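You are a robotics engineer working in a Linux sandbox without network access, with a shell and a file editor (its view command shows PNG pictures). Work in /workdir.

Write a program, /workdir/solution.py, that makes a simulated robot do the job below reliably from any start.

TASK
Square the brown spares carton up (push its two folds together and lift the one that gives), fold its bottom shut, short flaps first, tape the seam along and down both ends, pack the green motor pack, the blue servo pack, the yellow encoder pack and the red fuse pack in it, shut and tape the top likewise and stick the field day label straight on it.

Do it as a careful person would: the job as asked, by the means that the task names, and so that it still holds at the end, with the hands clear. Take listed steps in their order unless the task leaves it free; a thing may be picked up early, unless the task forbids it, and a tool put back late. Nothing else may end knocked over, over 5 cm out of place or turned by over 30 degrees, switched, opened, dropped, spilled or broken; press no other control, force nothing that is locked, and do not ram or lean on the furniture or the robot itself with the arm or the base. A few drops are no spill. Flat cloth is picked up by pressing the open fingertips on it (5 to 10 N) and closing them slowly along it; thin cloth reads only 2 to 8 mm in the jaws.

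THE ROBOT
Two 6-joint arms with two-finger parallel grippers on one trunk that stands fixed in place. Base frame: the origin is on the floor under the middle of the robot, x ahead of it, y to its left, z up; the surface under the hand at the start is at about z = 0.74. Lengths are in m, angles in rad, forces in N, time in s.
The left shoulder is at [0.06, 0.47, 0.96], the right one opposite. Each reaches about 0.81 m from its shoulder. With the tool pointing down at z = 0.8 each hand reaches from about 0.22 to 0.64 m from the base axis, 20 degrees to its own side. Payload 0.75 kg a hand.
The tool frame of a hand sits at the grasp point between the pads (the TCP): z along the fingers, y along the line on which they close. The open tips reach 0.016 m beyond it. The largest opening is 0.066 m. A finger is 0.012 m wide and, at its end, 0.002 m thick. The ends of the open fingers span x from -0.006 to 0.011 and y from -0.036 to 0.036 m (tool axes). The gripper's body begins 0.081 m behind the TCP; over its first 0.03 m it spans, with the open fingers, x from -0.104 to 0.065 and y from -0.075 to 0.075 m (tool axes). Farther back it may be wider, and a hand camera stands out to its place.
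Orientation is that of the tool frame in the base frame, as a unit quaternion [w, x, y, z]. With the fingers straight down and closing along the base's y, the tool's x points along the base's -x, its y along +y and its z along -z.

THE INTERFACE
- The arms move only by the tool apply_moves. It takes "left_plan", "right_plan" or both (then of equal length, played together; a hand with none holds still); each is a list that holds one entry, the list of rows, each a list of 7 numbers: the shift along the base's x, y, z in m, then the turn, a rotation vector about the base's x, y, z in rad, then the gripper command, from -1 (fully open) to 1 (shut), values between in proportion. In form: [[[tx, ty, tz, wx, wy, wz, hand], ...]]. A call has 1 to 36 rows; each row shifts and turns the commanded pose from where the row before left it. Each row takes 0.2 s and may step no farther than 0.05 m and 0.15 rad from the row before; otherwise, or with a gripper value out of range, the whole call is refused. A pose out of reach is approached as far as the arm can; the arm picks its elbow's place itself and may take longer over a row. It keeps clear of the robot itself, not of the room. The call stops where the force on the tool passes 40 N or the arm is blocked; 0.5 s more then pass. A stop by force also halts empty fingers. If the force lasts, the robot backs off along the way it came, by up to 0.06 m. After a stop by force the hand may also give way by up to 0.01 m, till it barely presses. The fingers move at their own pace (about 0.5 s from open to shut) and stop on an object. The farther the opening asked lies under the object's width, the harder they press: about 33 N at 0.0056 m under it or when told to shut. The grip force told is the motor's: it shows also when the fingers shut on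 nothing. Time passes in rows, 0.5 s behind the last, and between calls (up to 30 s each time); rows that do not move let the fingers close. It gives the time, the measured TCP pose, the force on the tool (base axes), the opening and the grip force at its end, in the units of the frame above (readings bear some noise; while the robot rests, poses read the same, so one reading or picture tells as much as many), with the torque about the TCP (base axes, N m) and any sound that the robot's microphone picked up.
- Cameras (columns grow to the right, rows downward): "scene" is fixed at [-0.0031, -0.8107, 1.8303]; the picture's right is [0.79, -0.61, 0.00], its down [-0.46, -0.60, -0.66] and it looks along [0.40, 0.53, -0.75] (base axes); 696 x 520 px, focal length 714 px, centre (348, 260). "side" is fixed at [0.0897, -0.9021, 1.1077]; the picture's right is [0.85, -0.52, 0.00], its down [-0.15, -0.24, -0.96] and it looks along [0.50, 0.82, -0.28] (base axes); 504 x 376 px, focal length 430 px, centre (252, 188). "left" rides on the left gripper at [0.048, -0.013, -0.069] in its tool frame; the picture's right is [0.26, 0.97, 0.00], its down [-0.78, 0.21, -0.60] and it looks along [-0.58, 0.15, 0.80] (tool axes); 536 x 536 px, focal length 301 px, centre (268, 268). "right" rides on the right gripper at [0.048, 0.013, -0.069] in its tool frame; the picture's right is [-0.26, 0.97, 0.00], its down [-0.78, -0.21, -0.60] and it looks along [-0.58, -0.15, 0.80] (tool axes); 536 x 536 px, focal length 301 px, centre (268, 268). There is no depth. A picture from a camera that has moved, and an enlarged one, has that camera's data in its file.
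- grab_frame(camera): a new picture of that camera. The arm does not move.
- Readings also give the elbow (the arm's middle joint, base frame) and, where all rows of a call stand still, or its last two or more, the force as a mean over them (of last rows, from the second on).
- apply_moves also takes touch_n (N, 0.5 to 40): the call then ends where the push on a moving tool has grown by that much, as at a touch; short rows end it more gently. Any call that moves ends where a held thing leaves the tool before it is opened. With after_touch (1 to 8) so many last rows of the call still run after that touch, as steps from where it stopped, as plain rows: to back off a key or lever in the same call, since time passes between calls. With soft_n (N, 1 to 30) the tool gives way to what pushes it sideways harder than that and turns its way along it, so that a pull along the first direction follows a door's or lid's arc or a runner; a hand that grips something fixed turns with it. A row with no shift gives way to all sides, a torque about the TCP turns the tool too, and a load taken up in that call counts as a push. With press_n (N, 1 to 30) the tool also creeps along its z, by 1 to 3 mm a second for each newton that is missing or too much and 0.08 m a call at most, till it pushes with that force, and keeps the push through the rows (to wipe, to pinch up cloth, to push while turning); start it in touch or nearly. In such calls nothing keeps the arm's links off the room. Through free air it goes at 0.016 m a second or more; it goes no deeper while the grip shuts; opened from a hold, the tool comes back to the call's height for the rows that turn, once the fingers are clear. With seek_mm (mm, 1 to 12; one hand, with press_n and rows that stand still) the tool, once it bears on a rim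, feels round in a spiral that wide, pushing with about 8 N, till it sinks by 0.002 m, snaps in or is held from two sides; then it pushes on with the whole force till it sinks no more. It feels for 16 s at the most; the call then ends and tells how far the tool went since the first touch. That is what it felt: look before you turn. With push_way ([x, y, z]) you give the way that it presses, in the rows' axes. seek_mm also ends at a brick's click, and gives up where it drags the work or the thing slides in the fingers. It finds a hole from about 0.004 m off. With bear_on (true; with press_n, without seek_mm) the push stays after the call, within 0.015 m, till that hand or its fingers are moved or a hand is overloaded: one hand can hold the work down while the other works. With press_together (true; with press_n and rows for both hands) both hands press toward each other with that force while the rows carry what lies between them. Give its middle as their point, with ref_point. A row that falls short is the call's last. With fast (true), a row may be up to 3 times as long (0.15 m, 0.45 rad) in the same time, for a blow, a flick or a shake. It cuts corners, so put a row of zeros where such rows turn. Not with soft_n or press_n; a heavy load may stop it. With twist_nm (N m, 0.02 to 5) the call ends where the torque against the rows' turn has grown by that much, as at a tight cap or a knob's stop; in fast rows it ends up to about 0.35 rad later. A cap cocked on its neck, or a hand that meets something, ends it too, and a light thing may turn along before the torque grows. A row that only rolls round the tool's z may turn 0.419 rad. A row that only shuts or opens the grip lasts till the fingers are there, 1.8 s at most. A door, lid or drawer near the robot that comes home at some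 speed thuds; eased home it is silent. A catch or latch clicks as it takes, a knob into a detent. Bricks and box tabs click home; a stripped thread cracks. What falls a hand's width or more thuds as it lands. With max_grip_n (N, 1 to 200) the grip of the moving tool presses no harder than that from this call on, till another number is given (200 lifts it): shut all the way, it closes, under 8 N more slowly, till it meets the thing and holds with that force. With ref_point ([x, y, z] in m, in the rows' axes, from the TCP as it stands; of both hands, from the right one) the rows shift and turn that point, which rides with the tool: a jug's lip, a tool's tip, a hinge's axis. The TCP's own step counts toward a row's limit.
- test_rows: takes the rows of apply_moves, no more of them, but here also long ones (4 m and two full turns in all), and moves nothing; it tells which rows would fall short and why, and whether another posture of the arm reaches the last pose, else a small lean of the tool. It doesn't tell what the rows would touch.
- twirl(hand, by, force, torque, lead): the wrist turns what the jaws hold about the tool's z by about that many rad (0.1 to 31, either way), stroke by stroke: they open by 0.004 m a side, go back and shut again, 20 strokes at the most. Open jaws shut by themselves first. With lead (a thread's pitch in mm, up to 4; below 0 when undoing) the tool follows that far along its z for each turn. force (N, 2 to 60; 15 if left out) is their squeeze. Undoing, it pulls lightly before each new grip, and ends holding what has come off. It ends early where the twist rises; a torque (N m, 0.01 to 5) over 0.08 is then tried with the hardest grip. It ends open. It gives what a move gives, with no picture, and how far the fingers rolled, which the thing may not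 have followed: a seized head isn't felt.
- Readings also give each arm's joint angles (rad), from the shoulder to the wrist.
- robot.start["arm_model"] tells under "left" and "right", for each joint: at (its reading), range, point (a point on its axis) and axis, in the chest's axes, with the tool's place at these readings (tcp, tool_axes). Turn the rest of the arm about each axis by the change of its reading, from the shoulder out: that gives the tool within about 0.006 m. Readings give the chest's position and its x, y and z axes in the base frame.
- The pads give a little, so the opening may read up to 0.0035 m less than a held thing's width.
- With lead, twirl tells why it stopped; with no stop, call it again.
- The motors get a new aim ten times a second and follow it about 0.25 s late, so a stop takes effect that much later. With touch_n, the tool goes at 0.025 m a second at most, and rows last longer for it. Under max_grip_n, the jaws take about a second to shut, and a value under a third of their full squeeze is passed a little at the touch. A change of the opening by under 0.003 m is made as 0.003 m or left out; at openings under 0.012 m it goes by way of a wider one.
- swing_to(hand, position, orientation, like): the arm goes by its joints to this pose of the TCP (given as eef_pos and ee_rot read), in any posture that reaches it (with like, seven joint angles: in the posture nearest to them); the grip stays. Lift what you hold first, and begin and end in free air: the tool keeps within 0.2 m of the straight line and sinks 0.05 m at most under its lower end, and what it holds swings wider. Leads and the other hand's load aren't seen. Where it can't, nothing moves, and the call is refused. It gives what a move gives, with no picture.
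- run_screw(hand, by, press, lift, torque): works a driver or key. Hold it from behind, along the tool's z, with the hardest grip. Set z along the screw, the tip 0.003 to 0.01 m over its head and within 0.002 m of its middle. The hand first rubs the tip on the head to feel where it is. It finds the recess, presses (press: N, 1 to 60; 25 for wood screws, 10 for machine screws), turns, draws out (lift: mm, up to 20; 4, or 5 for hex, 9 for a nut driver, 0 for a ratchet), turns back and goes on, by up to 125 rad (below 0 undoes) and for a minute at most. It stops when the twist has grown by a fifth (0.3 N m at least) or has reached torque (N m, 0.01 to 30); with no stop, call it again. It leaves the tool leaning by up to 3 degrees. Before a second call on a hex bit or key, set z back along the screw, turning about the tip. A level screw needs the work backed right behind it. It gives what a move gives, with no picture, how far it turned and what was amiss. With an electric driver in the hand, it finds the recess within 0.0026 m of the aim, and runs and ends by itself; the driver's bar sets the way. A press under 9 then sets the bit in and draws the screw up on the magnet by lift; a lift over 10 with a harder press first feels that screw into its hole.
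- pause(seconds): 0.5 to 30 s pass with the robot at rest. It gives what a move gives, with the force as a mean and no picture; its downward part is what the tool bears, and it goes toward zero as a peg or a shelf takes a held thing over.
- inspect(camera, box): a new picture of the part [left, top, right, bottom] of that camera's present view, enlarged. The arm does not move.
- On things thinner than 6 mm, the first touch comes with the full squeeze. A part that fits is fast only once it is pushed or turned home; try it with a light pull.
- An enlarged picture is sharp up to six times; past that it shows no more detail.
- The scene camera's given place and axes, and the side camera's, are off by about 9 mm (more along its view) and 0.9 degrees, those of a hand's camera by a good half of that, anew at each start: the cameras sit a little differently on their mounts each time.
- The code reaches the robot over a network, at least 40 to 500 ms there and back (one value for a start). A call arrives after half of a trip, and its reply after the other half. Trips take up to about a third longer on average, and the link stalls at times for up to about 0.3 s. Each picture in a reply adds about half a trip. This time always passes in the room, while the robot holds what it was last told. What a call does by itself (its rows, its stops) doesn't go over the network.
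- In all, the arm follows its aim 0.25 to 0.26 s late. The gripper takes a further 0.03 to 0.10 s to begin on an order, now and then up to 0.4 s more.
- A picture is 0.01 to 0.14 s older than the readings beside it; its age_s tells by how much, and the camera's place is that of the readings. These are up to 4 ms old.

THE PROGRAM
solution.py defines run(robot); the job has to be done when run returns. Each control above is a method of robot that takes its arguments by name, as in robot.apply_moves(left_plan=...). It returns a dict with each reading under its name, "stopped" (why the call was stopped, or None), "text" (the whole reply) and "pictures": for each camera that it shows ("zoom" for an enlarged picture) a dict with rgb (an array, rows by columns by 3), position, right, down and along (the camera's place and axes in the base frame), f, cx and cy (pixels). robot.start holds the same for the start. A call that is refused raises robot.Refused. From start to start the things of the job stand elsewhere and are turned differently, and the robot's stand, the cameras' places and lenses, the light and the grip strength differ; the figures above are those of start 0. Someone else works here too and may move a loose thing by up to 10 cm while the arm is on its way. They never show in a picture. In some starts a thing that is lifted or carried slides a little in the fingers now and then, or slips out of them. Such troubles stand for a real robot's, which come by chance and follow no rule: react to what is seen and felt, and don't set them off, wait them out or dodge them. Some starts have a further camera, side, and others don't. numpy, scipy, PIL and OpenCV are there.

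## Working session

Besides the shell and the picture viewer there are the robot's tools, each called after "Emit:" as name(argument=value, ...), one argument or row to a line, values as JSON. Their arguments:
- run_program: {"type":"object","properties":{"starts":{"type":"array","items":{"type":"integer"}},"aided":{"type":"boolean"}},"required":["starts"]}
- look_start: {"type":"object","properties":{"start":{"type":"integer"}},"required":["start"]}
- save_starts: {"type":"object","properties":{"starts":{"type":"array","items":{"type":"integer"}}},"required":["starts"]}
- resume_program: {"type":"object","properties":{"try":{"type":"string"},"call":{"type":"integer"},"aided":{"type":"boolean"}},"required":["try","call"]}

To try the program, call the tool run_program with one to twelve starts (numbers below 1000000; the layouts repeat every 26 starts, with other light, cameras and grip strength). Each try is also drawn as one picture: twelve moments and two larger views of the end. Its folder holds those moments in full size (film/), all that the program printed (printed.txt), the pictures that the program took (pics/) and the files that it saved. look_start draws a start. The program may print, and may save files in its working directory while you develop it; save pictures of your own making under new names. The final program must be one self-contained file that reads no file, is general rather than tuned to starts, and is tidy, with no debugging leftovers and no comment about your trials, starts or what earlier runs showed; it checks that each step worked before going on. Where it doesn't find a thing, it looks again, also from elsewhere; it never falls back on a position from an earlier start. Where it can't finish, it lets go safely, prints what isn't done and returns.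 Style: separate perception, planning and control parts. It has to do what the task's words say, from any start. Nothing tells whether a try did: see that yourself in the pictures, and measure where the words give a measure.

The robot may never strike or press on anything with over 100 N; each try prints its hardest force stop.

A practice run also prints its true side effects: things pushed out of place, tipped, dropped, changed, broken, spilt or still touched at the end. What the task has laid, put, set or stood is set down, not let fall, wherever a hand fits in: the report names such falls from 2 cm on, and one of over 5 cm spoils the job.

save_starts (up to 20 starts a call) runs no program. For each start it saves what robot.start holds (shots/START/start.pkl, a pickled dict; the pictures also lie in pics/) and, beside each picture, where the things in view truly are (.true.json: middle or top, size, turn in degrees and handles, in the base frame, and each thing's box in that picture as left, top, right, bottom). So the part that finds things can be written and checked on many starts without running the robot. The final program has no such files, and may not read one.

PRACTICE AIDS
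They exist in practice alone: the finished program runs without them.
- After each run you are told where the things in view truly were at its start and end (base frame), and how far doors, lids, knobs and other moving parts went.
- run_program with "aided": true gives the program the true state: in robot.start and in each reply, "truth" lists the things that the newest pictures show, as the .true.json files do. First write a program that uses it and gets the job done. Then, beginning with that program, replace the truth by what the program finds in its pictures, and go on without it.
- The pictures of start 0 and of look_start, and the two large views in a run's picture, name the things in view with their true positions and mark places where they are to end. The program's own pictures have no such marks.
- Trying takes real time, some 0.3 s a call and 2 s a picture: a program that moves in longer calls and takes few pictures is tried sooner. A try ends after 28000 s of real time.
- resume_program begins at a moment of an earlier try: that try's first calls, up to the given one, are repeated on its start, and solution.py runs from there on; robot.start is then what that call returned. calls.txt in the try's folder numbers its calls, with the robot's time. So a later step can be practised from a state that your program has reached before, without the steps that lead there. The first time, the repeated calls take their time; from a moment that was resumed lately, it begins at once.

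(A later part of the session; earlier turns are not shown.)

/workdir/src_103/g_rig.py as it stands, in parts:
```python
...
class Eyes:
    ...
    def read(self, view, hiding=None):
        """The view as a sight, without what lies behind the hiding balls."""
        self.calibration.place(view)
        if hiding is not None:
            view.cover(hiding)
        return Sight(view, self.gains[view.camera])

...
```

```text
truly, at the end (base frame, m): brown spares carton middle [0.469, -0.095, 0.792], turned -58.0 degrees; green motor pack middle [0.432, -0.121, 0.767], turned -58.0 degrees; brown spares carton inside top [0.403, -0.136, 0.748], turned -58.0 degrees; blue servo pack middle [0.374, -0.158, 0.76], turned -57.0 degrees; yellow encoder pack middle [0.376, -0.157, 0.796], turned -146.0 degrees; red fuse pack middle [0.425, -0.122, 0.799], turned -146.0 degrees; field day label middle [0.381, -0.154, 0.845], turned -151.0 degrees; brown spares carton right top flap middle [0.443, -0.202, 0.836], turned to 94.4 degrees (shut 90.0, open 0.0); brown spares carton back top flap middle [0.374, -0.161, 0.843], turned to 90.4 degrees (shut 90.0, open 0.0); brown spares carton back wall middle [0.341, -0.181, 0.792], turned to 92.5 degrees (shut 90.0, open 0.0); brown spares carton right wall middle [0.464, -0.234, 0.792], turned to 87.5 degrees (shut 90.0, open 0.0); brown spares carton front top flap middle [0.436, -0.115, 0.843], turned to 90.4 degrees (shut 90.0, open 0.0); brown spares carton left top flap middle [0.368, -0.075, 0.836], turned to 94.1 degrees (shut 90.0, open 0.0); brown spares carton right bottom flap middle [0.442, -0.202, 0.745], turned to 89.7 degrees (shut 90.0, open 0.0); brown spares carton back bottom flap middle [0.374, -0.161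, 0.742], turned to 90.0 degrees (shut 90.0, open 0.0); parcel tape roll middle [0.58, 0.28, 0.764], turned 90.0 degrees
truly, parts that move: brown spares carton back bottom flap turns from 90 (shut) to 0 (open) degrees: 0 at the start, -34.1 to 90.4 on the way, 90 at the end; brown spares carton front bottom flap turns from 90 (shut) to 0 (open) degrees: 0 at the start, -29.8 to 90.4 on the way, 90 at the end; brown spares carton back wall turns from 90 (shut) to 0 (open) degrees: 178 at the start, 45 to 178 on the way, 92.5 at the end; brown spares carton left bottom flap turns from 90 (shut) to 0 (open) degrees: 0 at the start, 0 to 154.8 on the way, 89.7 at the end; brown spares carton right bottom flap turns from 90 (shut) to 0 (open) degrees: -0 at the start, -0 to 155.2 on the way, 89.7 at the end; brown spares carton left wall turns from 90 (shut) to 0 (open) degrees: 2 at the start, 2 to 135 on the way, 87.5 at the end; brown spares carton right wall turns from 90 (shut) to 0 (open) degrees: 2 at the start, 2 to 135 on the way, 87.5 at the end; brown spares carton back top flap turns from 90 (shut) to 0 (open) degrees: 0 at the start, -87.9 to 90.4 on the way, 90.4 at the end
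done 798 1393.3

start 51: the program ran to its end; ended at 754 s after 408 calls; force stops 0; side effects: none; picture: runs/104_start51/film.png
truly, at the start (base frame, m): brown spares carton middle [0.52, -0.175, 0.742], turned -90.0 degrees; green motor pack middle [0.439, 0.077, 0.76], turned -136.0 degrees; brown spares carton inside top [0.475, -0.175, 0.818], turned -90.0 degrees; blue servo pack middle [0.533, 0.196, 0.757], turned -100.0 degrees; yellow encoder pack middle [0.448, 0.231, 0.759], turned -25.0 degrees; red fuse pack middle [0.541, 0.092, 0.752], turned -51.0 degrees; field day label middle [0.625, 0.07, 0.815], turned -90.0 degrees; brown spares carton back bottom flap middle [0.431, -0.325, 0.751], turned to 0.0 degrees (shut 90.0, open 0.0); brown spares carton back wall middle [0.52, -0.325, 0.751], turned to 178.0 degrees (shut 90.0, open 0.0); brown spares carton right bottom flap middle [0.435, -0.36, 0.744], turned to -0.0 degrees (shut 90.0, open 0.0); brown spares carton right wall middle [0.52, -0.36, 0.744], turned to 2.0 degrees (shut 90.0, open 0.0); brown spares carton front bottom flap middle [0.431, -0.175, 0.742], turned to 0.0 degrees (shut 90.0, open 0.0); brown spares carton left bottom flap middle [0.435, -0.14, 0.748], turned to 0.0 degrees (shut 90.0, open 0.0); brown spares carton back top flap middle [0.609, -0.325, 0.751], turned to 0.0 degrees (shut 90.0, open 0.0); brown spares carton left wall middle [0.52, -0.14, 0.748], turned to 2.0 degrees (shut 90.0, open 0.0); brown spares carton right top flap middle [0.605, -0.36, 0.744], turned to -0.0 degrees (shut 90.0, open 0.0)
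truly, at the end (base frame, m): brown spares carton middle [0.384, 0.163, 0.742], turned -80.0 degrees; green motor pack middle [0.441, 0.402, 0.76], turned -11.0 degrees; brown spares carton inside top [0.34, 0.155, 0.818], turned -80.0 degrees; blue servo pack middle [0.538, 0.2, 0.757], turned -99.0 degrees; yellow encoder pack middle [0.466, 0.319, 0.759], turned -4.0 degrees; red fuse pack middle [0.58, 0.458, 0.752], turned -2.0 degrees; field day label middle [0.625, 0.07, 0.815], turned -90.0 degrees; brown spares carton back bottom flap middle [0.313, 0.054, 0.861], turned to 1.4 degrees (shut 90.0, open 0.0); brown spares carton back wall middle [0.401, 0.07, 0.862], turned to 129.4 degrees (shut 90.0, open 0.0); brown spares carton left bottom flap middle [0.289, 0.21, 0.802], turned to 1.4 degrees (shut 90.0, open 0.0); brown spares carton left wall middle [0.372, 0.226, 0.803], turned to 50.6 degrees (shut 90.0, open 0.0); brown spares carton right bottom flap middle [0.328, -0.008, 0.8], turned to -0.0 degrees (shut 90.0, open 0.0); brown spares carton back top flap middle [0.488, 0.086, 0.862], turned to 0.0 degrees (shut 90.0, open 0.0); brown spares carton right wall middle [0.412, 0.007, 0.801], turned to 50.6 degrees (shut 90.0, open 0.0); brown spares carton left top flap middle [0.456, 0.241, 0.803], turned to 0.6 degrees (shut 90.0, open 0.0); brown spares carton right top flap middle [0.496, 0.022, 0.8], turned to -0.0 degrees (shut 90.0, open 0.0)
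truly, parts that move: brown spares carton back bottom flap turns from 90 (shut) to 0 (open) degrees: 0 at the start, 0 to 2.3 on the way, 1.4 at the end; brown spares carton back wall turns from 90 (shut) to 0 (open) degrees: 178 at the start, 45 to 178 on the way, 129.4 at the end; brown spares carton right bottom flap turns from 90 (shut) to 0 (open) degrees: -0 at the start, -0.2 to 1.4 on the way, -0 at the end; brown spares carton right wall turns from 90 (shut) to 0 (open) degrees: 2 at the start, 2 to 135 on the way, 50.6 at the end; brown spares carton front bottom flap turns from 90 (shut) to 0 (open) degrees: 0 at the start, 0 to 0.3 on the way, 0.3 at the end; brown spares carton left bottom flap turns from 90 (shut) to 0 (open) degrees: 0 at the start, 0 to 1.5 on the way, 1.4 at the end; brown spares carton back top flap turns from 90 (shut) to 0 (open) degrees: 0 at the start, 0 to 0 on the way, 0 at the end; brown spares carton left wall turns from 90 (shut) to 0 (open) degrees: 2 at the start, 2 to 135 on the way, 50.6 at the end
Trouble in folding its bottom shut: the hands haven't got the carton between them.
Trouble in folding its bottom shut: the hands haven't got the carton between them.
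Trouble in folding its bottom shut: the hands haven't got the carton between them.
Trouble in folding its bottom shut: the hands haven't got the carton between them.
Trouble in folding its bottom shut: the hands haven't got the carton between them.
FAILED at 4 408
```

```bash
cd /workdir && cat lg.sh; for s in 31; do grep -n "^#" runs/104_start$s/log.txt | cut -c1-200 | head -70; done; cat src/g_rig.py
```

```text
#!/bin/bash
# lg.sh run_start first last : compact log between call numbers
awk -v a=${2:-0} -v b=${3:-99999} '/^[0-9]/{n=$1} n>=a && n<=b' /workdir/runs/$1/log.txt | grep -v "grab_" | grep -v "${4:-travel/swing}" | sed -E "s/ apply \[[^]]*\]//; s/ +/ /g; s/\[ /[/g; s/ \]/]/g; s/([^0-9])0\.([0-9])/\1.\2/g; s/ t=([0-9]+)\.[0-9]/ \1s/; s/the commanded pose is now the measured one//; s/\(the readings are from after the stop\)//" | cut -c1-${W:-200}
1:# STEP 0 finding the things 0
50:# find_pack green block(0.366 -0.109 -1.6) h0.040 1.6s 
51:# find_pack blue block(0.394 -0.004 74.9) h0.034 2.1s 
52:# find_pack yellow block(0.462 0.111 62.7) h0.038 1.4s 
53:# find_pack red block(0.351 0.146 46.6) h0.024 2.5s 
54:# find_flat_carton  sleeve(0.435 -0.277 -89.8) 2 3.1s TRUE in [0.39, -0.276, 0.818] y-90.0 tNone bb=0 bt=0 bw=178 fb=0 ft=0 lb=0 lt=0 lw=2 rb=0 rw=2
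55:# find_gun  (0.550 -0.632 23.0) up1 z[-0.4  0.9  0. ] 1.4s 
56:# find_feeder  (0.637 -0.142 5.2) 6.4s 
57:# STEP 1 making room 48
61:# find_pack red block(0.352 0.146 46.9) h0.024 0.2s 
77:# find_pack red block(0.364 0.255 -34.8) h0.024 0.2s 
81:# find_pack yellow block(0.460 0.111 63.2) h0.038 0.2s 
95:# find_pack yellow block(0.483 0.240 151.3) h0.038 0.2s 
99:# find_pack blue block(0.395 -0.006 -103.8) h0.034 0.3s 
113:# find_pack blue block(0.404 0.360 -18.2) h0.034 0.2s 
116:# find_pack green block(0.366 -0.109 -1.7) h0.040 0.3s 
130:# find_pack green block(0.364 0.021 -121.5) h0.040 0.2s 
135:# find_pack green block(0.363 0.019 58.1) h0.040 0.2s 
152:# find_pack green block(0.543 0.343 -15.3) h0.040 0.2s 
166:# find_sleeve  sleeve(0.403 -0.184 -89.9) 3 0.2s TRUE in [0.362, -0.182, 0.818] y-90.0 tNone bb=0 bw=178 fb=0 ft=0 lb=0 lt=0 lw=2 rb=0 rw=2
167:# STEP 2 squaring the carton up 146
172:# find_sleeve  sleeve(0.403 -0.185 -89.9) 3 0.2s TRUE in [0.362, -0.182, 0.818] y-90.0 tNone bb=0 bw=178 fb=0 ft=0 lb=0 lt=0 lw=2 rb=0 rw=2
189:# TROUBLE the fold doesn't give
201:# find_sleeve  sleeve(0.415 -0.171 -92.5) 4 0.2s TRUE in [0.372, -0.166, 0.818] y-92.0 tNone bb=0 bw=178 fb=0 ft=0 lb=0 lt=0 lw=2 rb=0 rw=2
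218:# TROUBLE the fold doesn't give
230:# find_sleeve  sleeve(0.423 -0.156 -95.1) 4 0.2s TRUE in [0.38, -0.15, 0.818] y-95.0 tNone bb=0 bw=178 fb=0 ft=0 lb=0 lt=0 lw=2 rb=0 rw=2
247:# TROUBLE the fold doesn't give
259:# find_sleeve  sleeve(0.430 -0.142 -96.5) 3 0.2s TRUE in [0.387, -0.135, 0.818] y-96.0 tNone bb=0 bw=178 fb=0 ft=0 lb=0 lt=0 lw=2 rb=0 rw=2
276:# TROUBLE the fold doesn't give
288:# find_sleeve  sleeve(0.437 -0.127 -98.1) 4 0.2s TRUE in [0.393, -0.119, 0.818] y-98.0 tNone bb=0 bw=178 fb=0 ft=0 lb=0 lt=0 lw=2 rb=0 rw=2
305:# TROUBLE the fold doesn't give


# ======================================================================
# Control: moving the arms
# ======================================================================

ROW_TIME = 0.2


class Arm:
    """One arm: turns true tool poses into commands that make up for its offsets, sag and friction."""

    def __init__(self, side, start):
        self.side = side
        self.model = ArmModel(start["arm_model"][side], np.array(start["chest position"], float))
        self.offsets = np.zeros(6)  # true joint angles less the readings
        self.jaws = -1.0
        self.weight, self.balance = 0.0, np.zeros(3)  # of what it holds, in the tool frame
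        self.update(start)
        self.hold()

    def update(self, reply):
        w, x, y, z = reply[self.side + "_ee_rot"]
        self.reported = Pose(reply[self.side + "_eef_pos"], Rotation.from_quat([x, y, z, w]).as_matrix())
        self.read = np.array(reply[self.side + "_joint angles"], float)[self.model.used]
        self.force = np.array(reply[self.side + "_ft_force"], float)
        self.gap = float(reply[self.side + "_finger_gap"])

    def correct(self, offsets):
        self.offsets = offsets
        self.model.limits = self.model.ranges + np.column_stack([np.maximum(offsets, 0), np.minimum(offsets, 0)])

    @property
    def q(self):
        return self.read + self.offsets

    @property
    def pose(self):
        return self.model.chain(self.q)[0]

    def hold(self):
        """Take over the robot's own state after a stop: it aims at where it stands."""
        self.aim, self.sent, self.wanted = self.pose, self.reported, self.read
        self.lead, self.trim = np.zeros(6), np.zeros(6)

    def track(self, poses):
        track = self.model.follow(poses, self.q)
        if track is None or self.model.room(track) < 0:
            raise Trouble("a move of the %s arm is out of reach" % self.side)
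        return track

    def bearing_load(self, pose, q):
        """The joint angles to aim at for the hand to be at a pose, whose true joint angles are q."""
        return q - self.offsets + self.model.give(q, pose.pushing(Z * self.weight, pose(self.balance)).load)

    def row(self, pose, q):
        wanted = self.bearing_load(pose, q) + self.trim
        self.lead = np.clip(self.lead + 10 * (wanted - self.wanted), -JOINT_FRICTION, JOINT_FRICTION)
        command = self.model.chain(wanted + self.lead)[0]
        step = np.r_[command.p - self.sent.p, to_rotvec(command.R @ self.sent.R.T)]
        step[:3] *= min(1.0, 0.0495 / max(norm(step[:3]), 1e-9))
        step[3:] *= min(1.0, 0.149 / max(norm(step[3:]), 1e-9))
        self.sent = Pose(self.sent.p + step[:3], from_rotvec(step[3:]) @ self.sent.R)
        self.aim, self.wanted = pose, wanted
        return [float(v) for v in step] + [self.jaws]

    @property
    def aimed(self):
        return self.track([self.aim])[0]


class Rig:
    """Both arms. Goals are true tool poses, given as {side: pose or list of poses}."""

    def __init__(self, robot):
        self.robot = robot
        self.arms = {s: Arm(s, robot.start) for s in SIDES}
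        self.heard = ""  # the sounds of the last call

    def __getitem__(self, side):
        return self.arms[side]

    def note(self, reply, sides):
        """Take in the reply to a call in which these hands took part."""
        for arm in self.arms.values():
            arm.update(reply)
        self.heard = reply["text"].partition("heard:")[2].partition("\n")[0]
        if reply["stopped"]:
            for side in sides:
                self[side].hold()
            raise Trouble(reply["stopped"])
        return reply

    def jump(self, side, q):
        """Let the robot go to these near joint angles by its own way; its aim is known from then on."""
        arm = self[side]
        aim = arm.model.chain(q)[0]
        wanted, like = arm.bearing_load(aim, q), np.zeros(7)
        like[arm.model.used] = wanted
        command = arm.model.chain(wanted)[0]
        x, y, z, w = Rotation.from_matrix(command.R).as_quat()
        self.note(self.robot.swing_to(hand=side, position=command.p.tolist(), orientation=[w, x, y, z], like=like.tolist()),
                  [side])
        arm.hold()
        arm.aim, arm.sent, arm.wanted = aim, command, wanted

    def take_over(self, side):
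        self.jump(side, self[side].q)

    def play(self, paths):
        """Send each hand's poses, one a row."""
        tracks = {s: list(zip(poses, self[s].track(poses))) for s, poses in paths.items()}
        for first in range(0, max(len(t) for t in tracks.values()), 36):
            plans = {s + "_plan": [[self[s].row(*step) for step in t[first:first + 36]]] for s, t in tracks.items()}
            if "out of reach" in self.note(self.robot.apply_moves(**plans), tracks)["text"]:
                for side in tracks:
                    self.take_over(side)
                raise Trouble("a move fell short")

    def go(self, paths, speed=0.15, spin=0.6):
        """Move through waypoints along straight lines; the hands reach their n-th waypoints together."""
        paths = {s: [self[s].aim] + (p if isinstance(p, list) else [p]) for s, p in paths.items()}
        legs = max(len(p) for p in paths.values()) - 1
        paths = {s: p + [p[-1]] * (legs + 1 - len(p)) for s, p in paths.items()}
        steps = {s: [] for s in paths}
        for i in range(legs):
            seconds = 0.0
            for s, p in paths.items():
                distance, angle = p[i].gap(p[i + 1])
                seconds = max(seconds, distance / speed, angle / spin, norm(p[i + 1].load - p[i].load) / 12)
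                if distance > 0.05:
                    self[s].trim = np.zeros(6)
            rows = max(1, math.ceil(seconds / ROW_TIME - 1e-6))
            for s, p in paths.items():
                steps[s] += [p[i].toward(p[i + 1], k / rows) for k in range(1, rows + 1)]
        self.play(steps)

    def push(self, paths, speed):
        """Go through waypoints against something that yields. A hand that trails pushes harder till it has caught up."""
        more = dict.fromkeys(paths, 0.0)
        for poses in zip(*paths.values()):
            goals = dict(zip(paths, poses))
            ways = {side: pose.load[:3] / max(norm(pose.load[:3]), 0.1) for side, pose in goals.items()}
            for _ in range(4):
                self.go({side: pose.pushing(more[side] * ways[side]) for side, pose in goals.items()}, speed)
                lags = {side: (pose.p - self[side].pose.p) @ ways[side] for side, pose in goals.items()}
                for side, lag in lags.items():
                    if lag:
                        missing = lag / self[side].model.softness(self[side].q, ways[side])
                        more[side] = float(np.clip(more[side] + 0.8 * missing, -norm(goals[side].load[:3]), 8))
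                if max(lags.values()) < 0.007:
                    break
            if max(lags.values()) > 0.014:
                raise Trouble("what the hands push doesn't yield")

    def set_jaws(self, side, gap):
        jaws = float(np.clip(1 - 2 * gap / MAX_GAP, -1, 1))
        if jaws != self[side].jaws:
            self[side].jaws = jaws
            self.play({side: [self[side].aim]})

    def settle(self, sides, tolerances=(0.0015, 0.003, 0.005)):
        """In free air, bring the hands onto their aims by making up for what the joints still miss."""
        for tolerance in tolerances:
            late = [self[s] for s in sides if self[s].pose.gap(self[s].aim)[0] > tolerance]
            for arm in late:
                arm.trim = arm.trim + np.clip(arm.aimed - arm.q, -0.03, 0.03)
            if late:
                self.play({arm.side: [arm.aim] for arm in late})

    def swing(self, goals, speed=0.22, spin=0.7):
        """Go to joint angles. The robot's own planner takes a wrist through its straight posture."""
        starts, rows = {}, 0
        for side, goal in goals.items():
            arm = self[side]
            arm.trim = np.zeros(6)
            stops = arm.model.stops(arm.aimed, goal)
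            if len(stops) > 2:
                self.swing({side: stops[1]}, speed, spin)
                self.jump(side, stops[2])
            starts[side] = arm.aimed
            probe = [arm.model.chain(q)[0] for q in np.linspace(starts[side], goal, 13)]
            seconds = 12 * max(max(np.divide(a.gap(b), (speed, spin))) for a, b in zip(probe, probe[1:]))
            rows = max(rows, math.ceil(seconds / ROW_TIME - 0.01))
        if rows:
            self.play({s: [self[s].model.chain(q)[0] for q in np.linspace(starts[s], goals[s], rows + 1)[1:]] for s in goals})

    def pause(self, seconds):
        self.note(self.robot.pause(seconds=seconds), SIDES)


class Eyes:
    """Takes pictures and places them with the calibration."""

    def __init__(self, robot, rig):
        self.robot, self.rig = robot, rig
        self.calibration = Calibration({side: rig[side].model for side in SIDES})
        self.gains = {}

    def view(self, camera):
        return View(self.robot.grab_frame(camera=camera)["pictures"][camera], camera, self.rig.arms.get(camera))

    def read(self, view, hiding=None):
        """The view as a sight, without what lies behind the hiding balls."""
        self.calibration.place(view)
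        if hiding is not None:
            view.cover(hiding)
        return Sight(view, self.gains[view.camera])

    def calibrate(self, views):
        if self.calibration.fit(views) > 0.003:
            raise Trouble("the pictures don't agree well enough to calibrate the arms")
        for camera in Calibration.CAMERAS:
            self.gains[camera] = white_balance([view for view in views if view.camera == camera])
        for side in SIDES:
            self.rig[side].correct(self.calibration.offsets(side))
            self.rig.take_over(side)
        return [self.read(view) for view in views]
```

```bash
cd /workdir && W=260 ./lg.sh 104_start31 146 175; cat src/y_dev.py | head -120
```

```text
# find_sleeve sleeve(.403 -.184 -89.9) 3 .2s TRUE in [.362, -.182, .818] y-90.0 tNone bb=0 bw=178 fb=0 ft=0 lb=0 lt=0 lw=2 rb=0 rw=2
# STEP 2 squaring the carton up 146
# find_sleeve sleeve(.403 -.185 -89.9) 3 .2s TRUE in [.362, -.182, .818] y-90.0 tNone bb=0 bw=178 fb=0 ft=0 lb=0 lt=0 lw=2 rb=0 rw=2
152 281s begin/travel/set_jaws |l p[.408 -.042 .855] e[2 1 3] f[1 -2 2] g0
154 285s begin/travel/set_jaws |r p[.407 -.479 .854] e[1 -2 1] f[-2 2 0] g0
158 288s attempt/square/raise_walls |l p[.408 -.042 .771] e[2 1 3] f[-4 4 2] g0 |r p[.405 -.477 .77] e[-1 0 2] f[-3 0 2] g0
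159 289s attempt/square/raise_walls |l p[.408 -.042 .756] e[3 0 4] f[-5 6 10] g0 |r p[.406 -.478 .755] e[0 -1 3] f[-7 0 13] g0
160 290s attempt/square/raise_walls |l p[.407 -.042 .758] e[2 0 -2] f[5 -5 -4] g0
161 291s square/raise_walls/reach |l p[.404 -.059 .764] e[-1 0 3] f[-5 4 2] g0 |r p[.404 -.469 .76] e[-2 1 0] f[3 -1 -2] g0
162 292s raise_walls/reach/settle |l p[.407 -.059 .76] e[1 0 0] f[-4 5 2] g0 |r p[.407 -.471 .761] e[1 -2 1] f[-1 0 -2] g0
163 294s attempt/square/raise_walls |l p[.407 -.058 .756] e[2 0 0] f[-4 4 10] g0
164 296s square/raise_walls/push |l p[.42 -.05 .756] e[14 8 0] f[-1 13 0] g0 |r p[.398 -.44 .763] e[-8 15 3] f[0 -13 0] g0
165 301s square/raise_walls/push |l p[.422 -.049 .756] e[16 10 0] f[4 5 7] g0 |r p[.404 -.428 .835] e[-3 5 3] f[0 -11 -1] g0
166 305s square/raise_walls/push |l p[.422 -.049 .756] e[16 9 0] f[2 0 10] g0 |r p[.406 -.454 .76] e[0 0 0] f[-2 1 1] g0
# TROUBLE the fold doesn't give
168 310s rec/recover/withdraw |l p[.423 -.032 1.027] e[2 1 -2] f[1 -1 -2] g0
169 314s rec/recover/withdraw |r p[.407 -.472 1.029] e[0 -1 0] f[1 0 -3] g0
170 swing {'hand': 'left'} 315s take_over/take_over/jump |l p[.423 -.032 1.03] e[2 1 1] f[0 0 -1] g0
171 swing {'hand': 'right'} 316s take_over/take_over/jump |r p[.407 -.472 1.029] e[0 -1 0] f[-1 0 0] g0
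173 322s begin/travel/set_jaws |l p[.307 -.061 .979] e[-2 0 4] f[0 2 -1] g66


# ---------------------------------------------------------------- development helpers
import pickle, json, os, glob, io, time, traceback
np.set_printoptions(precision=3, suppress=True, linewidth=170)
_G = globals()


class _P(pickle.Pickler):
    def persistent_id(self, o):
        if isinstance(o, type) and _G.get(o.__name__) is o and o.__module__ == Pose.__module__: return o.__name__
        if isinstance(o, Tap): return '@robot'


def dumps(o):
    b = io.BytesIO(); _P(b).dump(o); return b.getvalue()


def loads(b, robot=None):
    class U(pickle.Unpickler):
        def persistent_load(self, k): return robot if k == '@robot' else _G[k]
    return U(io.BytesIO(b)).load()


class Tap:
    """Wraps the robot; logs every call and keeps the newest truth."""
    def __init__(self, robot):
        self._r = robot; self.start = robot.start; self.Refused = robot.Refused
        self.truth = {}; self.n = 0; self.k = 0; self.job = None; self.last = robot.start; self.log = open('log.txt', 'w')
        self._take(robot.start)
    def _take(self, r):
        self.fresh = set()
        for t in r.get('truth') or []:
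            k = t['name'].replace('brown spares ', ''); self.truth[k] = t; self.fresh.add(k)
        if 'left_eef_pos' in r: self.last = r
    def say(self, *a):
        self.log.write('# ' + ' '.join(str(x) for x in a) + '\n'); self.log.flush()
    def __getattr__(self, name):
        f = getattr(self._r, name)
        def call(**k):
            try: r = f(**k)
            except self.Refused as e:
                self.say('REFUSED', name, e); raise
            self.n += 1; self._take(r)
            o = {a: b for a, b in k.items() if not a.endswith('_plan') and a not in ('position', 'orientation', 'like')}
            n = [(a[0], len(b[0])) for a, b in k.items() if a.endswith('_plan')]
            who = [f.name for f in traceback.extract_stack()[:-1] if f.name not in ('play', 'go', 'run', '<module>', 'call', 'wrapped')][-3:]
            s = '%d %s %s%s t=%s %s' % (self.n, name[:5], n or '', o or '', self.last.get('time_s'), '/'.join(who))
            if r.get('stopped'): s += ' STOP=' + str(r['stopped'])
            if 'left_eef_pos' in r and name != 'grab_frame':
                for h in SIDES:
                    if self.job and (h + '_plan' in k or k.get('hand') == h or name == 'pause'):
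                        a = self.job.rig[h]; q = np.array(r[h + '_joint angles'])[a.model.used] + a.offsets; m = a.model.chain(q)[0]
                        s += ' |%s p%s e%s f%s g%.0f' % (h[0], m.p, ((m.p - a.aim.p) * 1000).round().astype(int), np.round(r[h + '_ft_force']).astype(int), 1000 * r[h + '_finger_gap'])
                extra = [l for l in r['text'].split('\n') if not l.startswith(('time_s', 'left_', 'right_', 'chest', 'truth', 'left joints', 'right joints', 'stops so far')) and l.strip()]
                if extra: s += ' || ' + '; '.join(extra)[:400]
            self.log.write(s + '\n'); self.log.flush()
            return r
        return call


def snap(tap, name, cam='scene', centre=None, size=0.5):
    """Saves a picture, enlarged about a point if one is given."""
    if centre is None:
        p = tap.grab_frame(camera=cam)['pictures'][cam]
    else:
        c = tap.cams[cam]; d = np.array(centre) - c['position']; z = d @ c['along']
        u, v = c['cx'] + c['f'] * (d @ c['right']) / z, c['cy'] + c['f'] * (d @ c['down']) / z
        W, H = 2 * c['cx'], 2 * c['cy']; w = min(W, c['f'] * size / z) / 2; h = w * H / W
        u = min(max(u, w), W - w); v = min(max(v, h), H - h)
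        p = tap.inspect(camera=cam, box=[int(u - w), int(v - h), int(u + w), int(v + h)])['pictures']['zoom']
    im = np.ascontiguousarray(p['rgb'][..., ::-1]); im = (255 * (im / 255.) ** 0.75).astype(np.uint8)
    cv2.putText(im, name, (5, 20), 0, 0.7, (0, 255, 255), 2)
    cv2.imwrite('s_%03d_%s.png' % (tap.n, name), im)
    return p


fp = lambda F: '(%.3f %.3f %.1f)' % (*F.p[:2], math.degrees(F.yaw))


def describe(t):
    if isinstance(t, Sleeve): return 'sleeve%s %.0f' % (fp(t.frame), math.degrees(t.angle))
    if isinstance(t, Carton): return 'carton%s %s %s' % (fp(t.frame), 'inv' if t.inverted else 'up', np.degrees(t.flaps).round())
    if isinstance(t, Block): return 'block%s h%.3f' % (fp(t.pose), t.size[2])
    return 'None' if t is None else fp(t.frame) + (' up%d z%s' % (t.up, t.frame.R[:, 1].round(1)) if isinstance(t, Gun) else '')


def true_carton(tap):
    T = tap.truth; s = ''
    if 'carton inside' in tap.fresh: s += ' in %s y%s t%s' % (T['carton inside']['top'], T['carton inside']['yaw'], T['carton inside'].get('tilt'))
    for k in sorted(T):
        if 'now' in T[k] and k in tap.fresh: s += ' %s=%d' % (''.join(w[0] for w in k.split()[1:3]), T[k]['now'])
    return s


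def gunstate(job, tap, tag=''):
    """In-hand error of the gun from truth."""
    a = job.rig['right']; tap.grab_frame(camera='right'); t = tap.truth['red tape gun']; G = a.pose * job.in_hand[1].grip.inv()
    c, h = G.inv()(np.array(t['centre'])), G.inv()(np.array(t['handles'][0])); d = c - h
    tap.say(tag, 'gun c', (c * 1000).round(), 'pitch %.1f pry %.1f' % (math.degrees(math.atan2(d[2], d[0])), math.degrees(math.atan2(d[1], d[0]) - math.atan2(0.0173, 0.0937))), '' if 'red tape gun' in tap.fresh else 'stale')


def ends(job, tap):
    """Close pictures of both ends of the carton."""
    c = job.carton
    for side in SIDES:
        way = SIGN[side] * c.frame.R[:, 1]; target = c.frame((0, SIGN[side] * END, c.top - 0.02))
        opts = [(0.01 * abs(sl - 55) + 0.005 * abs(a), Move({side: [watching(target, turn(Z, rad(a)) @ way, 0.24, sl)]}, MAX_GAP)) for sl in (35, 45, 55, 65) for a in (0, 20, -20, 40, -40)]
        job.hands.begin(choose(opts, job.planner.margins, 'look')); snap(tap, 'end', side)


def after(job, name, extra):
    """Runs extra() after each call of a Job method."""
    f = getattr(Job, name)
    def g(self, *a):
        r = f(self, *a); extra(); return r
    setattr(Job, name, g)


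def dev_run(robot, until=None, hook=None, state=None):
```

```bash
cd /workdir && diff <(cat src_098/[ej]*.py) <(cat src/[ej]*.py) | cut -c1-200 | head -150; for d in runs/09[5-9]_* runs/10[24]_*; do echo "$d $(grep -c 'fold doesn' $d/printed.txt) $(grep -c 'stay square' $d/printed.txt) $(grep -c 'STEP 2' $d/log.txt)"; done 2>/dev/null | grep -v " 0$"
```

```text
97,98c97,98
< def fork(side, axis, roll, out=0.0, force=0.0, tilt=13):
<     """Parted fingertips on one end of the carton; the y axis of the frame runs from hand to hand."""
---
> def fork(side, axis, roll, out=0.0, force=0.0, tilt=13, skew=0):
>     """Fingertips on one end of the carton; the y axis of the frame runs from hand to hand."""
100c100
<     R = turn(axis.R[:, 1], rad(roll)) @ lean(way, 90 - tilt * math.cos(rad(roll)))
---
>     R = turn(axis.R[:, 1], rad(roll)) @ turn(Z, rad(skew)) @ lean(way, 90 - tilt * math.cos(rad(roll)))
104c104,110
< def carrying(side, start, goal, first, roll, tilt, over, force):
---
> def carried(start, goal, lift):
>     """The line between the hands on its way at a height over the table (0 in sliding), with the part of the way done."""
>     ends = [Pose((*end.p[:2], TABLE + lift), end.R) if lift else end for end in (start, goal)]
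>     return [(ends[0].toward(ends[1], done), done) for done in np.linspace(0, 1, 9)]
> 
> 
> def carrying(side, start, goal, roll, lift, force, first, tilt, skew, over):
107c113
<         return fork(side, axis.shifted(Z * up), first + done * roll, out, push, tilt)
---
>         return fork(side, axis.shifted(Z * up), first + done * roll, out, push, tilt, skew)
109d114
<     ends = [Pose((*end.p[:2], TABLE + 0.16), end.R) if roll else end for end in (start, goal)]
111c116
<             + [pose(ends[0].toward(ends[1], k), k, 0, force) for k in np.linspace(0, 1, 9)]
---
>             + [pose(axis, done, 0, force) for axis, done in carried(start, goal, lift)]
219,220c224
< def hoisting(gun, place, sign, tilts, shoulder):
<     """A fallen gun is lifted by the end of its handle till it hangs, stood on its roller, and laid down at a place.
---
> GUN_TAIL = vec(-0.135, -0.018, 0)
222,225d225
<     It pivots in the jaws; one that stood on edge is rolled over at the end. Three poses lead to the grip, and two away.
<     """
<     def pose(point, across, tilt):
<         return Pose(point, turn(across, rad(tilt)) @ axes_zy(-Z, sign * across))
226a227,256
> def upright_across(point, across, sign, tilt):
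>     """A hand whose jaws close along a level line, one way round or the other, tilted about that line."""
>     return Pose(point, turn(across, rad(tilt)) @ axes_zy(-Z, sign * across))
> 
> 
> def on_handle(gun, ahead, sign, tilt, sideways):
>     """A hand on the handle of the gun, whichever way up that lies; so far ahead of its tail."""
>     point = np.maximum(gun.frame(GUN_TAIL + X * ahead), (-9, -9, TABLE + 0.021 + 0.0004 * abs(sideways)))
>     return upright_across(point, gun.frame.R[:, 1 if gun.up else 2], sign, tilt).turned(turn(gun.frame.R[:, 0], rad(sideways)))
> 
> 
> # The paths that set a fallen gun right have three poses to the grip, and two away from it.
> 
> 
> def toppling(frame, angle):
>     """The turn by which a gun that stands on edge tips over toward lying as it should."""
>     fall = -unit(frame.R[:, 2] * (1, 1, 0))
>     return Pose().turned(turn(cross(Z, fall), rad(angle)), vec(*frame(GUN_HUB)[:2], TABLE) + GUN_LEVEL * fall)
> 
> 
> def towing(gun, taken, place):
>     """The gun is dragged to a place; one that stands on edge is tipped over there."""
>     poses = [(gun.frame.toward(place, k) * gun.frame.inv() * taken).shifted(Z * 0.004) for k in np.linspace(0, 1, 6)]
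>     poses += [toppling(place, angle) * poses[-1] for angle in (24, 48) if gun.up == 0]
>     drawn = descent(poses[-1], 0.05)[0]
>     return descent(taken, 0.13) + poses + [drawn, drawn.shifted(Z * 0.09)]
> 
> 
> def hoisting(taken, place, sign, tilts, shoulder):
>     """The gun is lifted by its tail till it hangs, and is laid down at a place, roller first. It pivots in the jaws."""
228c258
<         return pose(place((x, tail[1], z)), place.R[:, 1], np.interp(z, (0.05, 0.25), tilts[1:]))
---
>         return upright_across(place((x, GUN_TAIL[1], z)), place.R[:, 1], sign, np.interp(z, (0.05, 0.25), tilts))
230,232c260
<     tail, length = vec(-0.135, -0.018, 0), 0.284
<     taken = pose(np.maximum(gun.frame(tail), (-9, -9, TABLE + 0.021)), gun.frame.R[:, 1 if gun.up else 2], tilts[0])
<     out = (taken.p - shoulder) * (1, 1, 0)
---
>     length, out = 0.284, (taken.p - shoulder) * (1, 1, 0)
234,239c262,264
<            for angle in np.radians((-6, 8, 22, 40, 60))] + [over_place(tail[0], 0 if gun.up else 0.01)]
<     laid = arc[-1].turned(turn(place.R[:, 0], 0 if gun.up else rad(45)))
<     drawn = descent(laid, 0.035)[0]
<     return ([taken.shifted(Z * 0.15), taken.shifted(Z * 0.04), taken,
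<              taken.shifted(Z * 0.34 - unit(out) * max(norm(out) - 0.45, 0)), arc[0].shifted(Z * 0.085)]
<             + arc + [laid, drawn, drawn.shifted(Z * 0.1)])
---
>            for angle in np.radians((8, 22, 40, 60))] + [over_place(GUN_TAIL[0], 0)]
>     return (descent(taken, 0.13) + [taken.shifted(Z * 0.34 - unit(out) * max(norm(out) - 0.45, 0)), arc[0].shifted(Z * 0.085)]
>             + arc + descent(arc[-1], 0.13)[1::-1])
254,255c279,282
<     "cut": ((FAR, -0.025, 26, -4, 0), (FAR, -0.05, 36, -4, 0), (FAR, -0.056, 55, -3, 0), (FAR + 0.01, -0.065, 55, 0, 0),
<             (FAR + 0.025, -0.05, 55, 0, 0)),
---
>     "cut": ((FAR, -0.025, 26, -4, 0), (FAR, -0.05, 36, -4, 0), (FAR, -0.056, 55, -4, 0)),
>     "cut deeper": ((FAR, -0.059, 61, -5, 0),),
>     "cut deepest": ((FAR, -0.062, 67, -6, 0),),
>     "draw off": ((FAR + 0.01, -0.067, 58, 0, 0), (FAR + 0.025, -0.05, 55, 0, 0)),
295c322
<             Block(lying, size + 2 * (vec(0.011, play, 0.006) if on_top else vec(play, 0.011, 0.006))))
---
>             Block(lying, size + 2 * (vec(0.011, play, 0.009) if on_top else vec(play, 0.011, 0.009))))
394c421
<         actions = [functools.partial(self.hands.withdraw, side) for side in SIDES]
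---
>         actions = [functools.partial(action, side) for action in (self.hands.withdraw, self.hands.take_over) for side in SIDES]
428c455
<         self.expect(paths, 0.008, "a hand is held up on its way")
---
>         self.expect(paths, 0.01, "a hand is held up on its way")
512c539
<         """Stow a pack, and do it again till it lies where the short flaps will pass it."""
---
>         """Stow a pack, and try again if it doesn't lie where the short flaps pass it with room to spare."""
518c545,546
<             if stowed(self.carton, name, sizes)[1].distance(block.corners()).max() < 0:
---
>             astray = stowed(self.carton, name, sizes)[1].distance(block.corners()).max()
>             if astray < 0.008 * self.tries:
546c574
<             self.raise_walls((0.001, 0.004, -0.002)[self.tries % 3])
---
>             self.raise_walls((-0.002, -0.004, 0.001)[self.tries % 3])
584,585c612,613
<     def carry(self, goal, axis, rolls):
<         """Take the carton between both hands, and set it down as the goal with their line on this axis."""
---
>     def carry(self, goal, plan):
>         """Take the carton between both hands, and set it down as the goal, by the move that the plan gives for it."""
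587c615
<         move = self.approach("carton", lambda: self.planner.carry(clamp_axis(self.carton), axis, rolls)[0])
---
>         move = self.approach("carton", lambda: plan(self.carton)[0])
599,600c627
<         goal = self.carton.moved(frame)
<         self.carry(goal, clamp_axis(goal), (0,))
---
>         self.carry(self.carton.moved(frame), lambda carton: self.planner.sliding(carton, frame))
602,604c629,635
<     def arrange(self, least=1.0):
<         """Slide the carton back to its work place if it has strayed."""
<         for slack in (least, least + 0.5, least + 1):
---
>     def arrange(self, plan, slack=1.0):
>         """Slide the carton back to its work place if it has strayed, or if a plan for it fails where it stands.
> 
>         A carton that isn't quite square turns a little between the hands, which the next slide makes up for.
>         """
runs/095_start10 0 0 1
runs/095_start11 0 0 1
runs/095_start12 0 0 1
runs/095_start13 0 0 1
runs/095_start14 0 0 1
runs/095_start15 2 0 1
runs/095_start16 0 0 1
runs/095_start17 0 0 1
runs/095_start8 0 0 1
runs/102_start18 2 0 1
runs/102_start19 2 0 1
runs/102_start20 0 0 1
runs/102_start21 0 0 1
runs/102_start22 2 0 1
runs/102_start23 0 0 1
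runs/102_start24 0 0 1
runs/102_start25 0 0 1
runs/102_start34 0 0 1
runs/104_start27 0 0 1
runs/104_start29 2 1 1
runs/104_start31 5 0 1
runs/104_start42 2 0 1
runs/104_start44 2 2 1
runs/104_start47 2 0 1
runs/104_start49 0 0 1
runs/104_start51 0 0 1
```

```bash
cd /workdir && cat > t60.py <<'E'
import re,glob,sys
for d in sorted(glob.glob('runs/09[1-9]_*')+glob.glob('runs/10[24]_*')):
    try: L=open(d+'/log.txt').read().split('\n')
    except: continue
    if not any('STEP 2' in l for l in L): continue
    i0=[i for i,l in enumerate(L) if 'STEP 2' in l][0]; i1=([i for i,l in enumerate(L) if 'STEP 3' in l] or [len(L)])[0]
    k=0; pushes=[]; out=[]
    for l in L[i0:i1]:
        if 'find_sleeve' in l: last=l
        if 'raise_walls' in l and 'apply' in l:
            m=re.findall(r'\|(\w) p\[([^\]]*)\] e\[([^\]]*)\] f\[([^\]]*)\]',l)
            if 'push' in l:
                if not pushes: sl=last
                pushes.append({h:(list(map(float,p.split())),list(map(int,e.split())),list(map(int,f.split()))) for h,p,e,f in m})
            elif not pushes:
                pre=globals().setdefault('pre',{}); 
                for h,p,e,f in m: pre.setdefault(h,[]).append((float(p.split()[2]),int(f.split()[2])))
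        if 'TROUBLE' in l or (pushes and len(pushes)>=3 and 'pause' in l):
            if pushes:
                ok='pause' in l
                a=pushes[0]; b=pushes[1] if len(pushes)>1 else a
                print(d[5:],k,'OK ' if ok else 'BAD',re.search(r'sleeve\([^)]*\) \d+',sl).group(0)[6:],'touch',pre['r'][1][0],'at',pre['r'][-1][0],'| L e',a['l'][1],'R z',a['r'][0][2],'e',a['r'][1],'f',a['r'][2],'| R z',b['r'][0][2],'e',b['r'][1],'f',b['r'][2])
                k+=1
            pushes=[]; pre={}
    pre={}
E
python3 t60.py | tr -d ',' | cut -c1-200
```

```text
095_start10 0 OK  (0.401 -0.165 -88.4) 4 touch 0.756 at 0.763 | L e [13 10 0] R z 0.767 e [-11 13 3] f [1 -14 0] | R z 0.838 e [-5 15 2] f [0 -5 -2]
095_start11 0 OK  (0.380 -0.062 -86.2) 2 touch 0.752 at 0.758 | L e [5 6 0] R z 0.763 e [-8 9 3] f [0 -15 -2] | R z 0.833 e [-4 12 2] f [1 -5 -2]
095_start12 0 OK  (0.406 -0.110 -97.0) 2 touch 0.752 at 0.76 | L e [11 8 1] R z 0.766 e [-7 13 5] f [1 -13 -3] | R z 0.836 e [-3 13 4] f [-1 -5 -2]
095_start13 0 OK  (0.388 -0.131 -82.1) 3 touch 0.752 at 0.759 | L e [9 7 0] R z 0.763 e [-12 10 3] f [2 -15 0] | R z 0.833 e [-7 12 2] f [1 -7 0]
095_start14 0 OK  (0.393 -0.166 -86.3) 2 touch 0.755 at 0.762 | L e [8 7 -1] R z 0.765 e [-9 14 2] f [2 -14 1] | R z 0.836 e [-5 15 1] f [2 -6 -1]
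095_start15 0 BAD (0.404 -0.109 -91.1) 4 touch 0.754 at 0.761 | L e [6 5 1] R z 0.766 e [-8 13 4] f [2 -12 -4] | R z 0.836 e [-2 5 3] f [0 -8 -2]
095_start15 1 BAD (0.409 -0.099 -92.6) 4 touch 0.754 at 0.764 | L e [-11 -11 3] R z 0.772 e [-16 35 6] f [3 -1 -3] | R z 0.84 e [-9 23 4] f [0 0 -3]
095_start15 2 OK  (0.408 -0.106 -92.6) 4 touch 0.754 at 0.758 | L e [5 6 0] R z 0.763 e [-7 15 4] f [2 -12 0] | R z 0.834 e [-2 13 4] f [0 -5 -2]
095_start16 0 OK  (0.434 -0.109 -83.6) 4 touch 0.756 at 0.763 | L e [8 8 0] R z 0.766 e [-10 11 2] f [6 -15 -3] | R z 0.838 e [-5 15 3] f [2 -5 -1]
095_start17 0 OK  (0.414 -0.148 -81.0) 2 touch 0.752 at 0.761 | L e [10 8 1] R z 0.761 e [-11 10 0] f [2 -16 -1] | R z 0.833 e [-7 14 2] f [5 -7 -2]
095_start8 0 OK  (0.407 -0.209 -60.6) 2 touch 0.753 at 0.76 | L e [0 1 0] R z 0.76 e [-10 -1 -2] f [13 -18 2] | R z 0.838 e [-6 5 6] f [10 -9 2]
102_start18 0 BAD (0.412 -0.088 -96.9) 2 touch 0.75 at 0.758 | L e [-15 -14 4] R z 0.767 e [-9 32 8] f [0 -1 -2] | R z 0.834 e [-6 22 4] f [1 0 -2]
102_start18 1 BAD (0.398 -0.100 -92.3) 2 touch 0.751 at 0.762 | L e [-10 -10 1] R z 0.769 e [-14 36 7] f [1 1 -3] | R z 0.837 e [-8 24 4] f [0 0 -3]
102_start18 2 OK  (0.398 -0.106 -91.7) 2 touch 0.75 at 0.755 | L e [8 7 0] R z 0.762 e [-7 13 7] f [2 -13 0] | R z 0.831 e [-2 14 5] f [0 -5 -3]
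102_start19 0 BAD (0.418 -0.105 -90.0) 2 touch 0.752 at 0.759 | L e [9 9 0] R z 0.764 e [-7 14 4] f [2 -13 -2] | R z 0.835 e [-1 5 4] f [-1 -9 -1]
102_start19 1 BAD (0.421 -0.090 -91.1) 2 touch 0.751 at 0.762 | L e [-11 -12 4] R z 0.77 e [-13 39 8] f [2 0 -4] | R z 0.84 e [-7 26 6] f [0 1 -2]
102_start19 2 OK  (0.419 -0.097 -90.3) 2 touch 0.751 at 0.756 | L e [9 9 1] R z 0.762 e [-8 14 5] f [2 -13 0] | R z 0.832 e [-5 16 4] f [0 -6 -2]
102_start20 0 OK  (0.377 -0.146 -86.1) 2 touch 0.752 at 0.759 | L e [13 10 0] R z 0.765 e [-8 9 5] f [0 -16 0] | R z 0.835 e [-2 12 4] f [0 -7 -1]
102_start21 0 OK  (0.413 -0.164 -81.0) 3 touch 0.754 at 0.763 | L e [11 8 1] R z 0.764 e [-9 7 2] f [4 -16 1] | R z 0.837 e [-6 11 4] f [5 -8 0]
102_start22 0 BAD (0.417 -0.169 -82.0) 2 touch 0.753 at 0.761 | L e [-11 -11 5] R z 0.766 e [-16 49 5] f [0 1 1] | R z 0.834 e [-11 30 2] f [4 -1 -2]
102_start22 1 BAD (0.413 -0.176 -79.0) 2 touch 0.751 at 0.763 | L e [-5 -9 5] R z 0.766 e [-18 49 3] f [0 0 0] | R z 0.836 e [-11 32 2] f [4 -1 -2]
102_start22 2 OK  (0.414 -0.182 -77.3) 2 touch 0.752 at 0.756 | L e [14 8 2] R z 0.758 e [-9 5 1] f [4 -17 0] | R z 0.833 e [-5 9 5] f [5 -10 0]
102_start23 0 OK  (0.407 -0.066 -76.1) 4 touch 0.757 at 0.764 | L e [6 6 0] R z 0.767 e [-9 8 2] f [6 -14 0] | R z 0.84 e [-6 14 4] f [2 -6 -1]
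102_start24 0 OK  (0.389 -0.069 -81.8) 2 touch 0.753 at 0.76 | L e [9 7 0] R z 0.764 e [-10 10 4] f [4 -15 -3] | R z 0.836 e [-6 13 4] f [1 -6 -2]
102_start25 0 OK  (0.447 -0.063 -78.3) 2 touch 0.754 at 0.762 | L e [6 6 1] R z 0.766 e [-8 9 4] f [2 -14 -2] | R z 0.839 e [-4 16 6] f [3 -6 0]
102_start34 0 OK  (0.407 -0.212 -60.7) 2 touch 0.754 at 0.763 | L e [1 2 0] R z 0.761 e [-9 2 -1] f [14 -18 0] | R z 0.839 e [-7 8 5] f [10 -10 1]
104_start27 0 OK  (0.478 -0.122 -87.3) 2 touch 0.751 at 0.756 | L e [15 13 0] R z 0.76 e [-9 16 4] f [2 -13 -3] | R z 0.832 e [-5 18 5] f [1 -6 -2]
104_start29 0 BAD (0.405 -0.202 -77.9) 2 touch 0.753 at 0.758 | L e [12 7 1] R z 0.76 e [-11 10 1] f [4 -16 -1] | R z 0.834 e [-5 1 4] f [6 -13 0]
104_start29 1 BAD (0.405 -0.179 -82.1) 2 touch 0.754 at 0.756 | L e [12 9 0] R z 0.757 e [-13 14 0] f [3 -15 -1] | R z 0.831 e [-4 5 3] f [5 -13 0]
104_start29 2 OK  (0.412 -0.165 -84.2) 2 touch 0.754 at 0.761 | L e [11 7 0] R z 0.765 e [-11 12 3] f [1 -15 1] | R z 0.836 e [-6 15 3] f [3 -6 -1]
104_start31 0 BAD (0.403 -0.185 -89.9) 3 touch 0.755 at 0.761 | L e [14 8 0] R z 0.763 e [-8 15 3] f [0 -13 0] | R z 0.835 e [-3 5 3] f [0 -11 -1]
104_start31 1 BAD (0.415 -0.171 -92.5) 4 touch 0.755 at 0.758 | L e [9 7 0] R z 0.762 e [-9 16 3] f [1 -12 -3] | R z 0.833 e [1 6 4] f [-1 -8 -2]
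104_start31 2 BAD (0.423 -0.156 -95.1) 4 touch 0.755 at 0.761 | L e [13 7 1] R z 0.767 e [-7 17 4] f [1 -12 -1] | R z 0.837 e [0 6 2] f [-1 -9 -1]
104_start31 3 BAD (0.430 -0.142 -96.5) 3 touch 0.755 at 0.761 | L e [10 6 1] R z 0.766 e [-6 16 5] f [2 -12 0] | R z 0.837 e [2 7 5] f [-1 -8 -1]
104_start31 4 BAD (0.437 -0.127 -98.1) 4 touch 0.755 at 0.758 | L e [10 7 0] R z 0.764 e [-7 16 5] f [0 -10 -2] | R z 0.833 e [2 5 4] f [-1 -9 -1]
104_start42 0 BAD (0.425 -0.076 -63.0) 2 touch 0.752 at 0.758 | L e [4 4 0] R z 0.755 e [-9 4 -3] f [12 -16 -2] | R z 0.831 e [1 -2 3] f [11 -9 1]
104_start42 1 BAD (0.421 -0.070 -62.4) 2 touch 0.752 at 0.758 | L e [4 4 1] R z 0.753 e [-8 3 -2] f [9 -16 -1] | R z 0.83 e [1 -3 3] f [12 -11 0]
104_start42 2 OK  (0.415 -0.050 -62.1) 2 touch 0.752 at 0.76 | L e [3 4 1] R z 0.759 e [-9 2 -2] f [9 -16 0] | R z 0.835 e [-6 9 4] f [6 -7 0]
104_start44 0 BAD (0.406 -0.086 -97.0) 2 touch 0.751 at 0.756 | L e [9 7 1] R z 0.764 e [-1 13 8] f [-2 -11 -3] | R z 0.832 e [1 5 5] f [-1 -9 -1]
104_start44 1 BAD (0.414 -0.073 -99.9) 2 touch 0.751 at 0.754 | L e [8 8 0] R z 0.763 e [0 14 9] f [-2 -11 1] | R z 0.83 e [2 8 4] f [0 -9 -1]
104_start44 2 OK  (0.421 -0.061 -102.2) 5 touch 0.751 at 0.759 | L e [5 7 0] R z 0.769 e [2 14 10] f [-2 -10 -2] | R z 0.836 e [1 11 5] f [-2 -6 -2]
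104_start44 3 BAD (0.437 0.062 -106.3) 22 touch 0.751 at 0.809 | L e [-1 2 -1] R z 0.812 e [0 5 3] f [-2 -2 2] | R z 0.909 e [-1 6 6] f [-4 -4 -1]
104_start47 0 BAD (0.411 -0.166 -79.5) 3 touch 0.753 at 0.758 | L e [12 8 0] R z 0.761 e [-7 7 2] f [2 -15 1] | R z 0.833 e [-1 -2 4] f [5 -13 1]
104_start47 1 BAD (0.411 -0.137 -83.1) 2 touch 0.753 at 0.756 | L e [11 8 0] R z 0.759 e [-11 9 2] f [4 -16 0] | R z 0.829 e [-4 1 2] f [3 -13 -1]
104_start47 2 OK  (0.411 -0.107 -87.1) 2 touch 0.753 at 0.761 | L e [9 9 -1] R z 0.765 e [-8 12 3] f [4 -16 -2] | R z 0.835 e [-4 13 3] f [0 -6 -1]
104_start49 0 OK  (0.399 -0.066 -73.4) 2 touch 0.756 at 0.76 | L e [6 4 0] R z 0.763 e [-10 8 2] f [6 -16 0] | R z 0.836 e [-6 12 4] f [4 -7 0]
104_start51 0 OK  (0.439 -0.068 -73.1) 2 touch 0.755 at 0.76 | L e [7 5 0] R z 0.763 e [-8 8 2] f [7 -15 -1] | R z 0.838 e [-5 13 6] f [7 -6 0]
```

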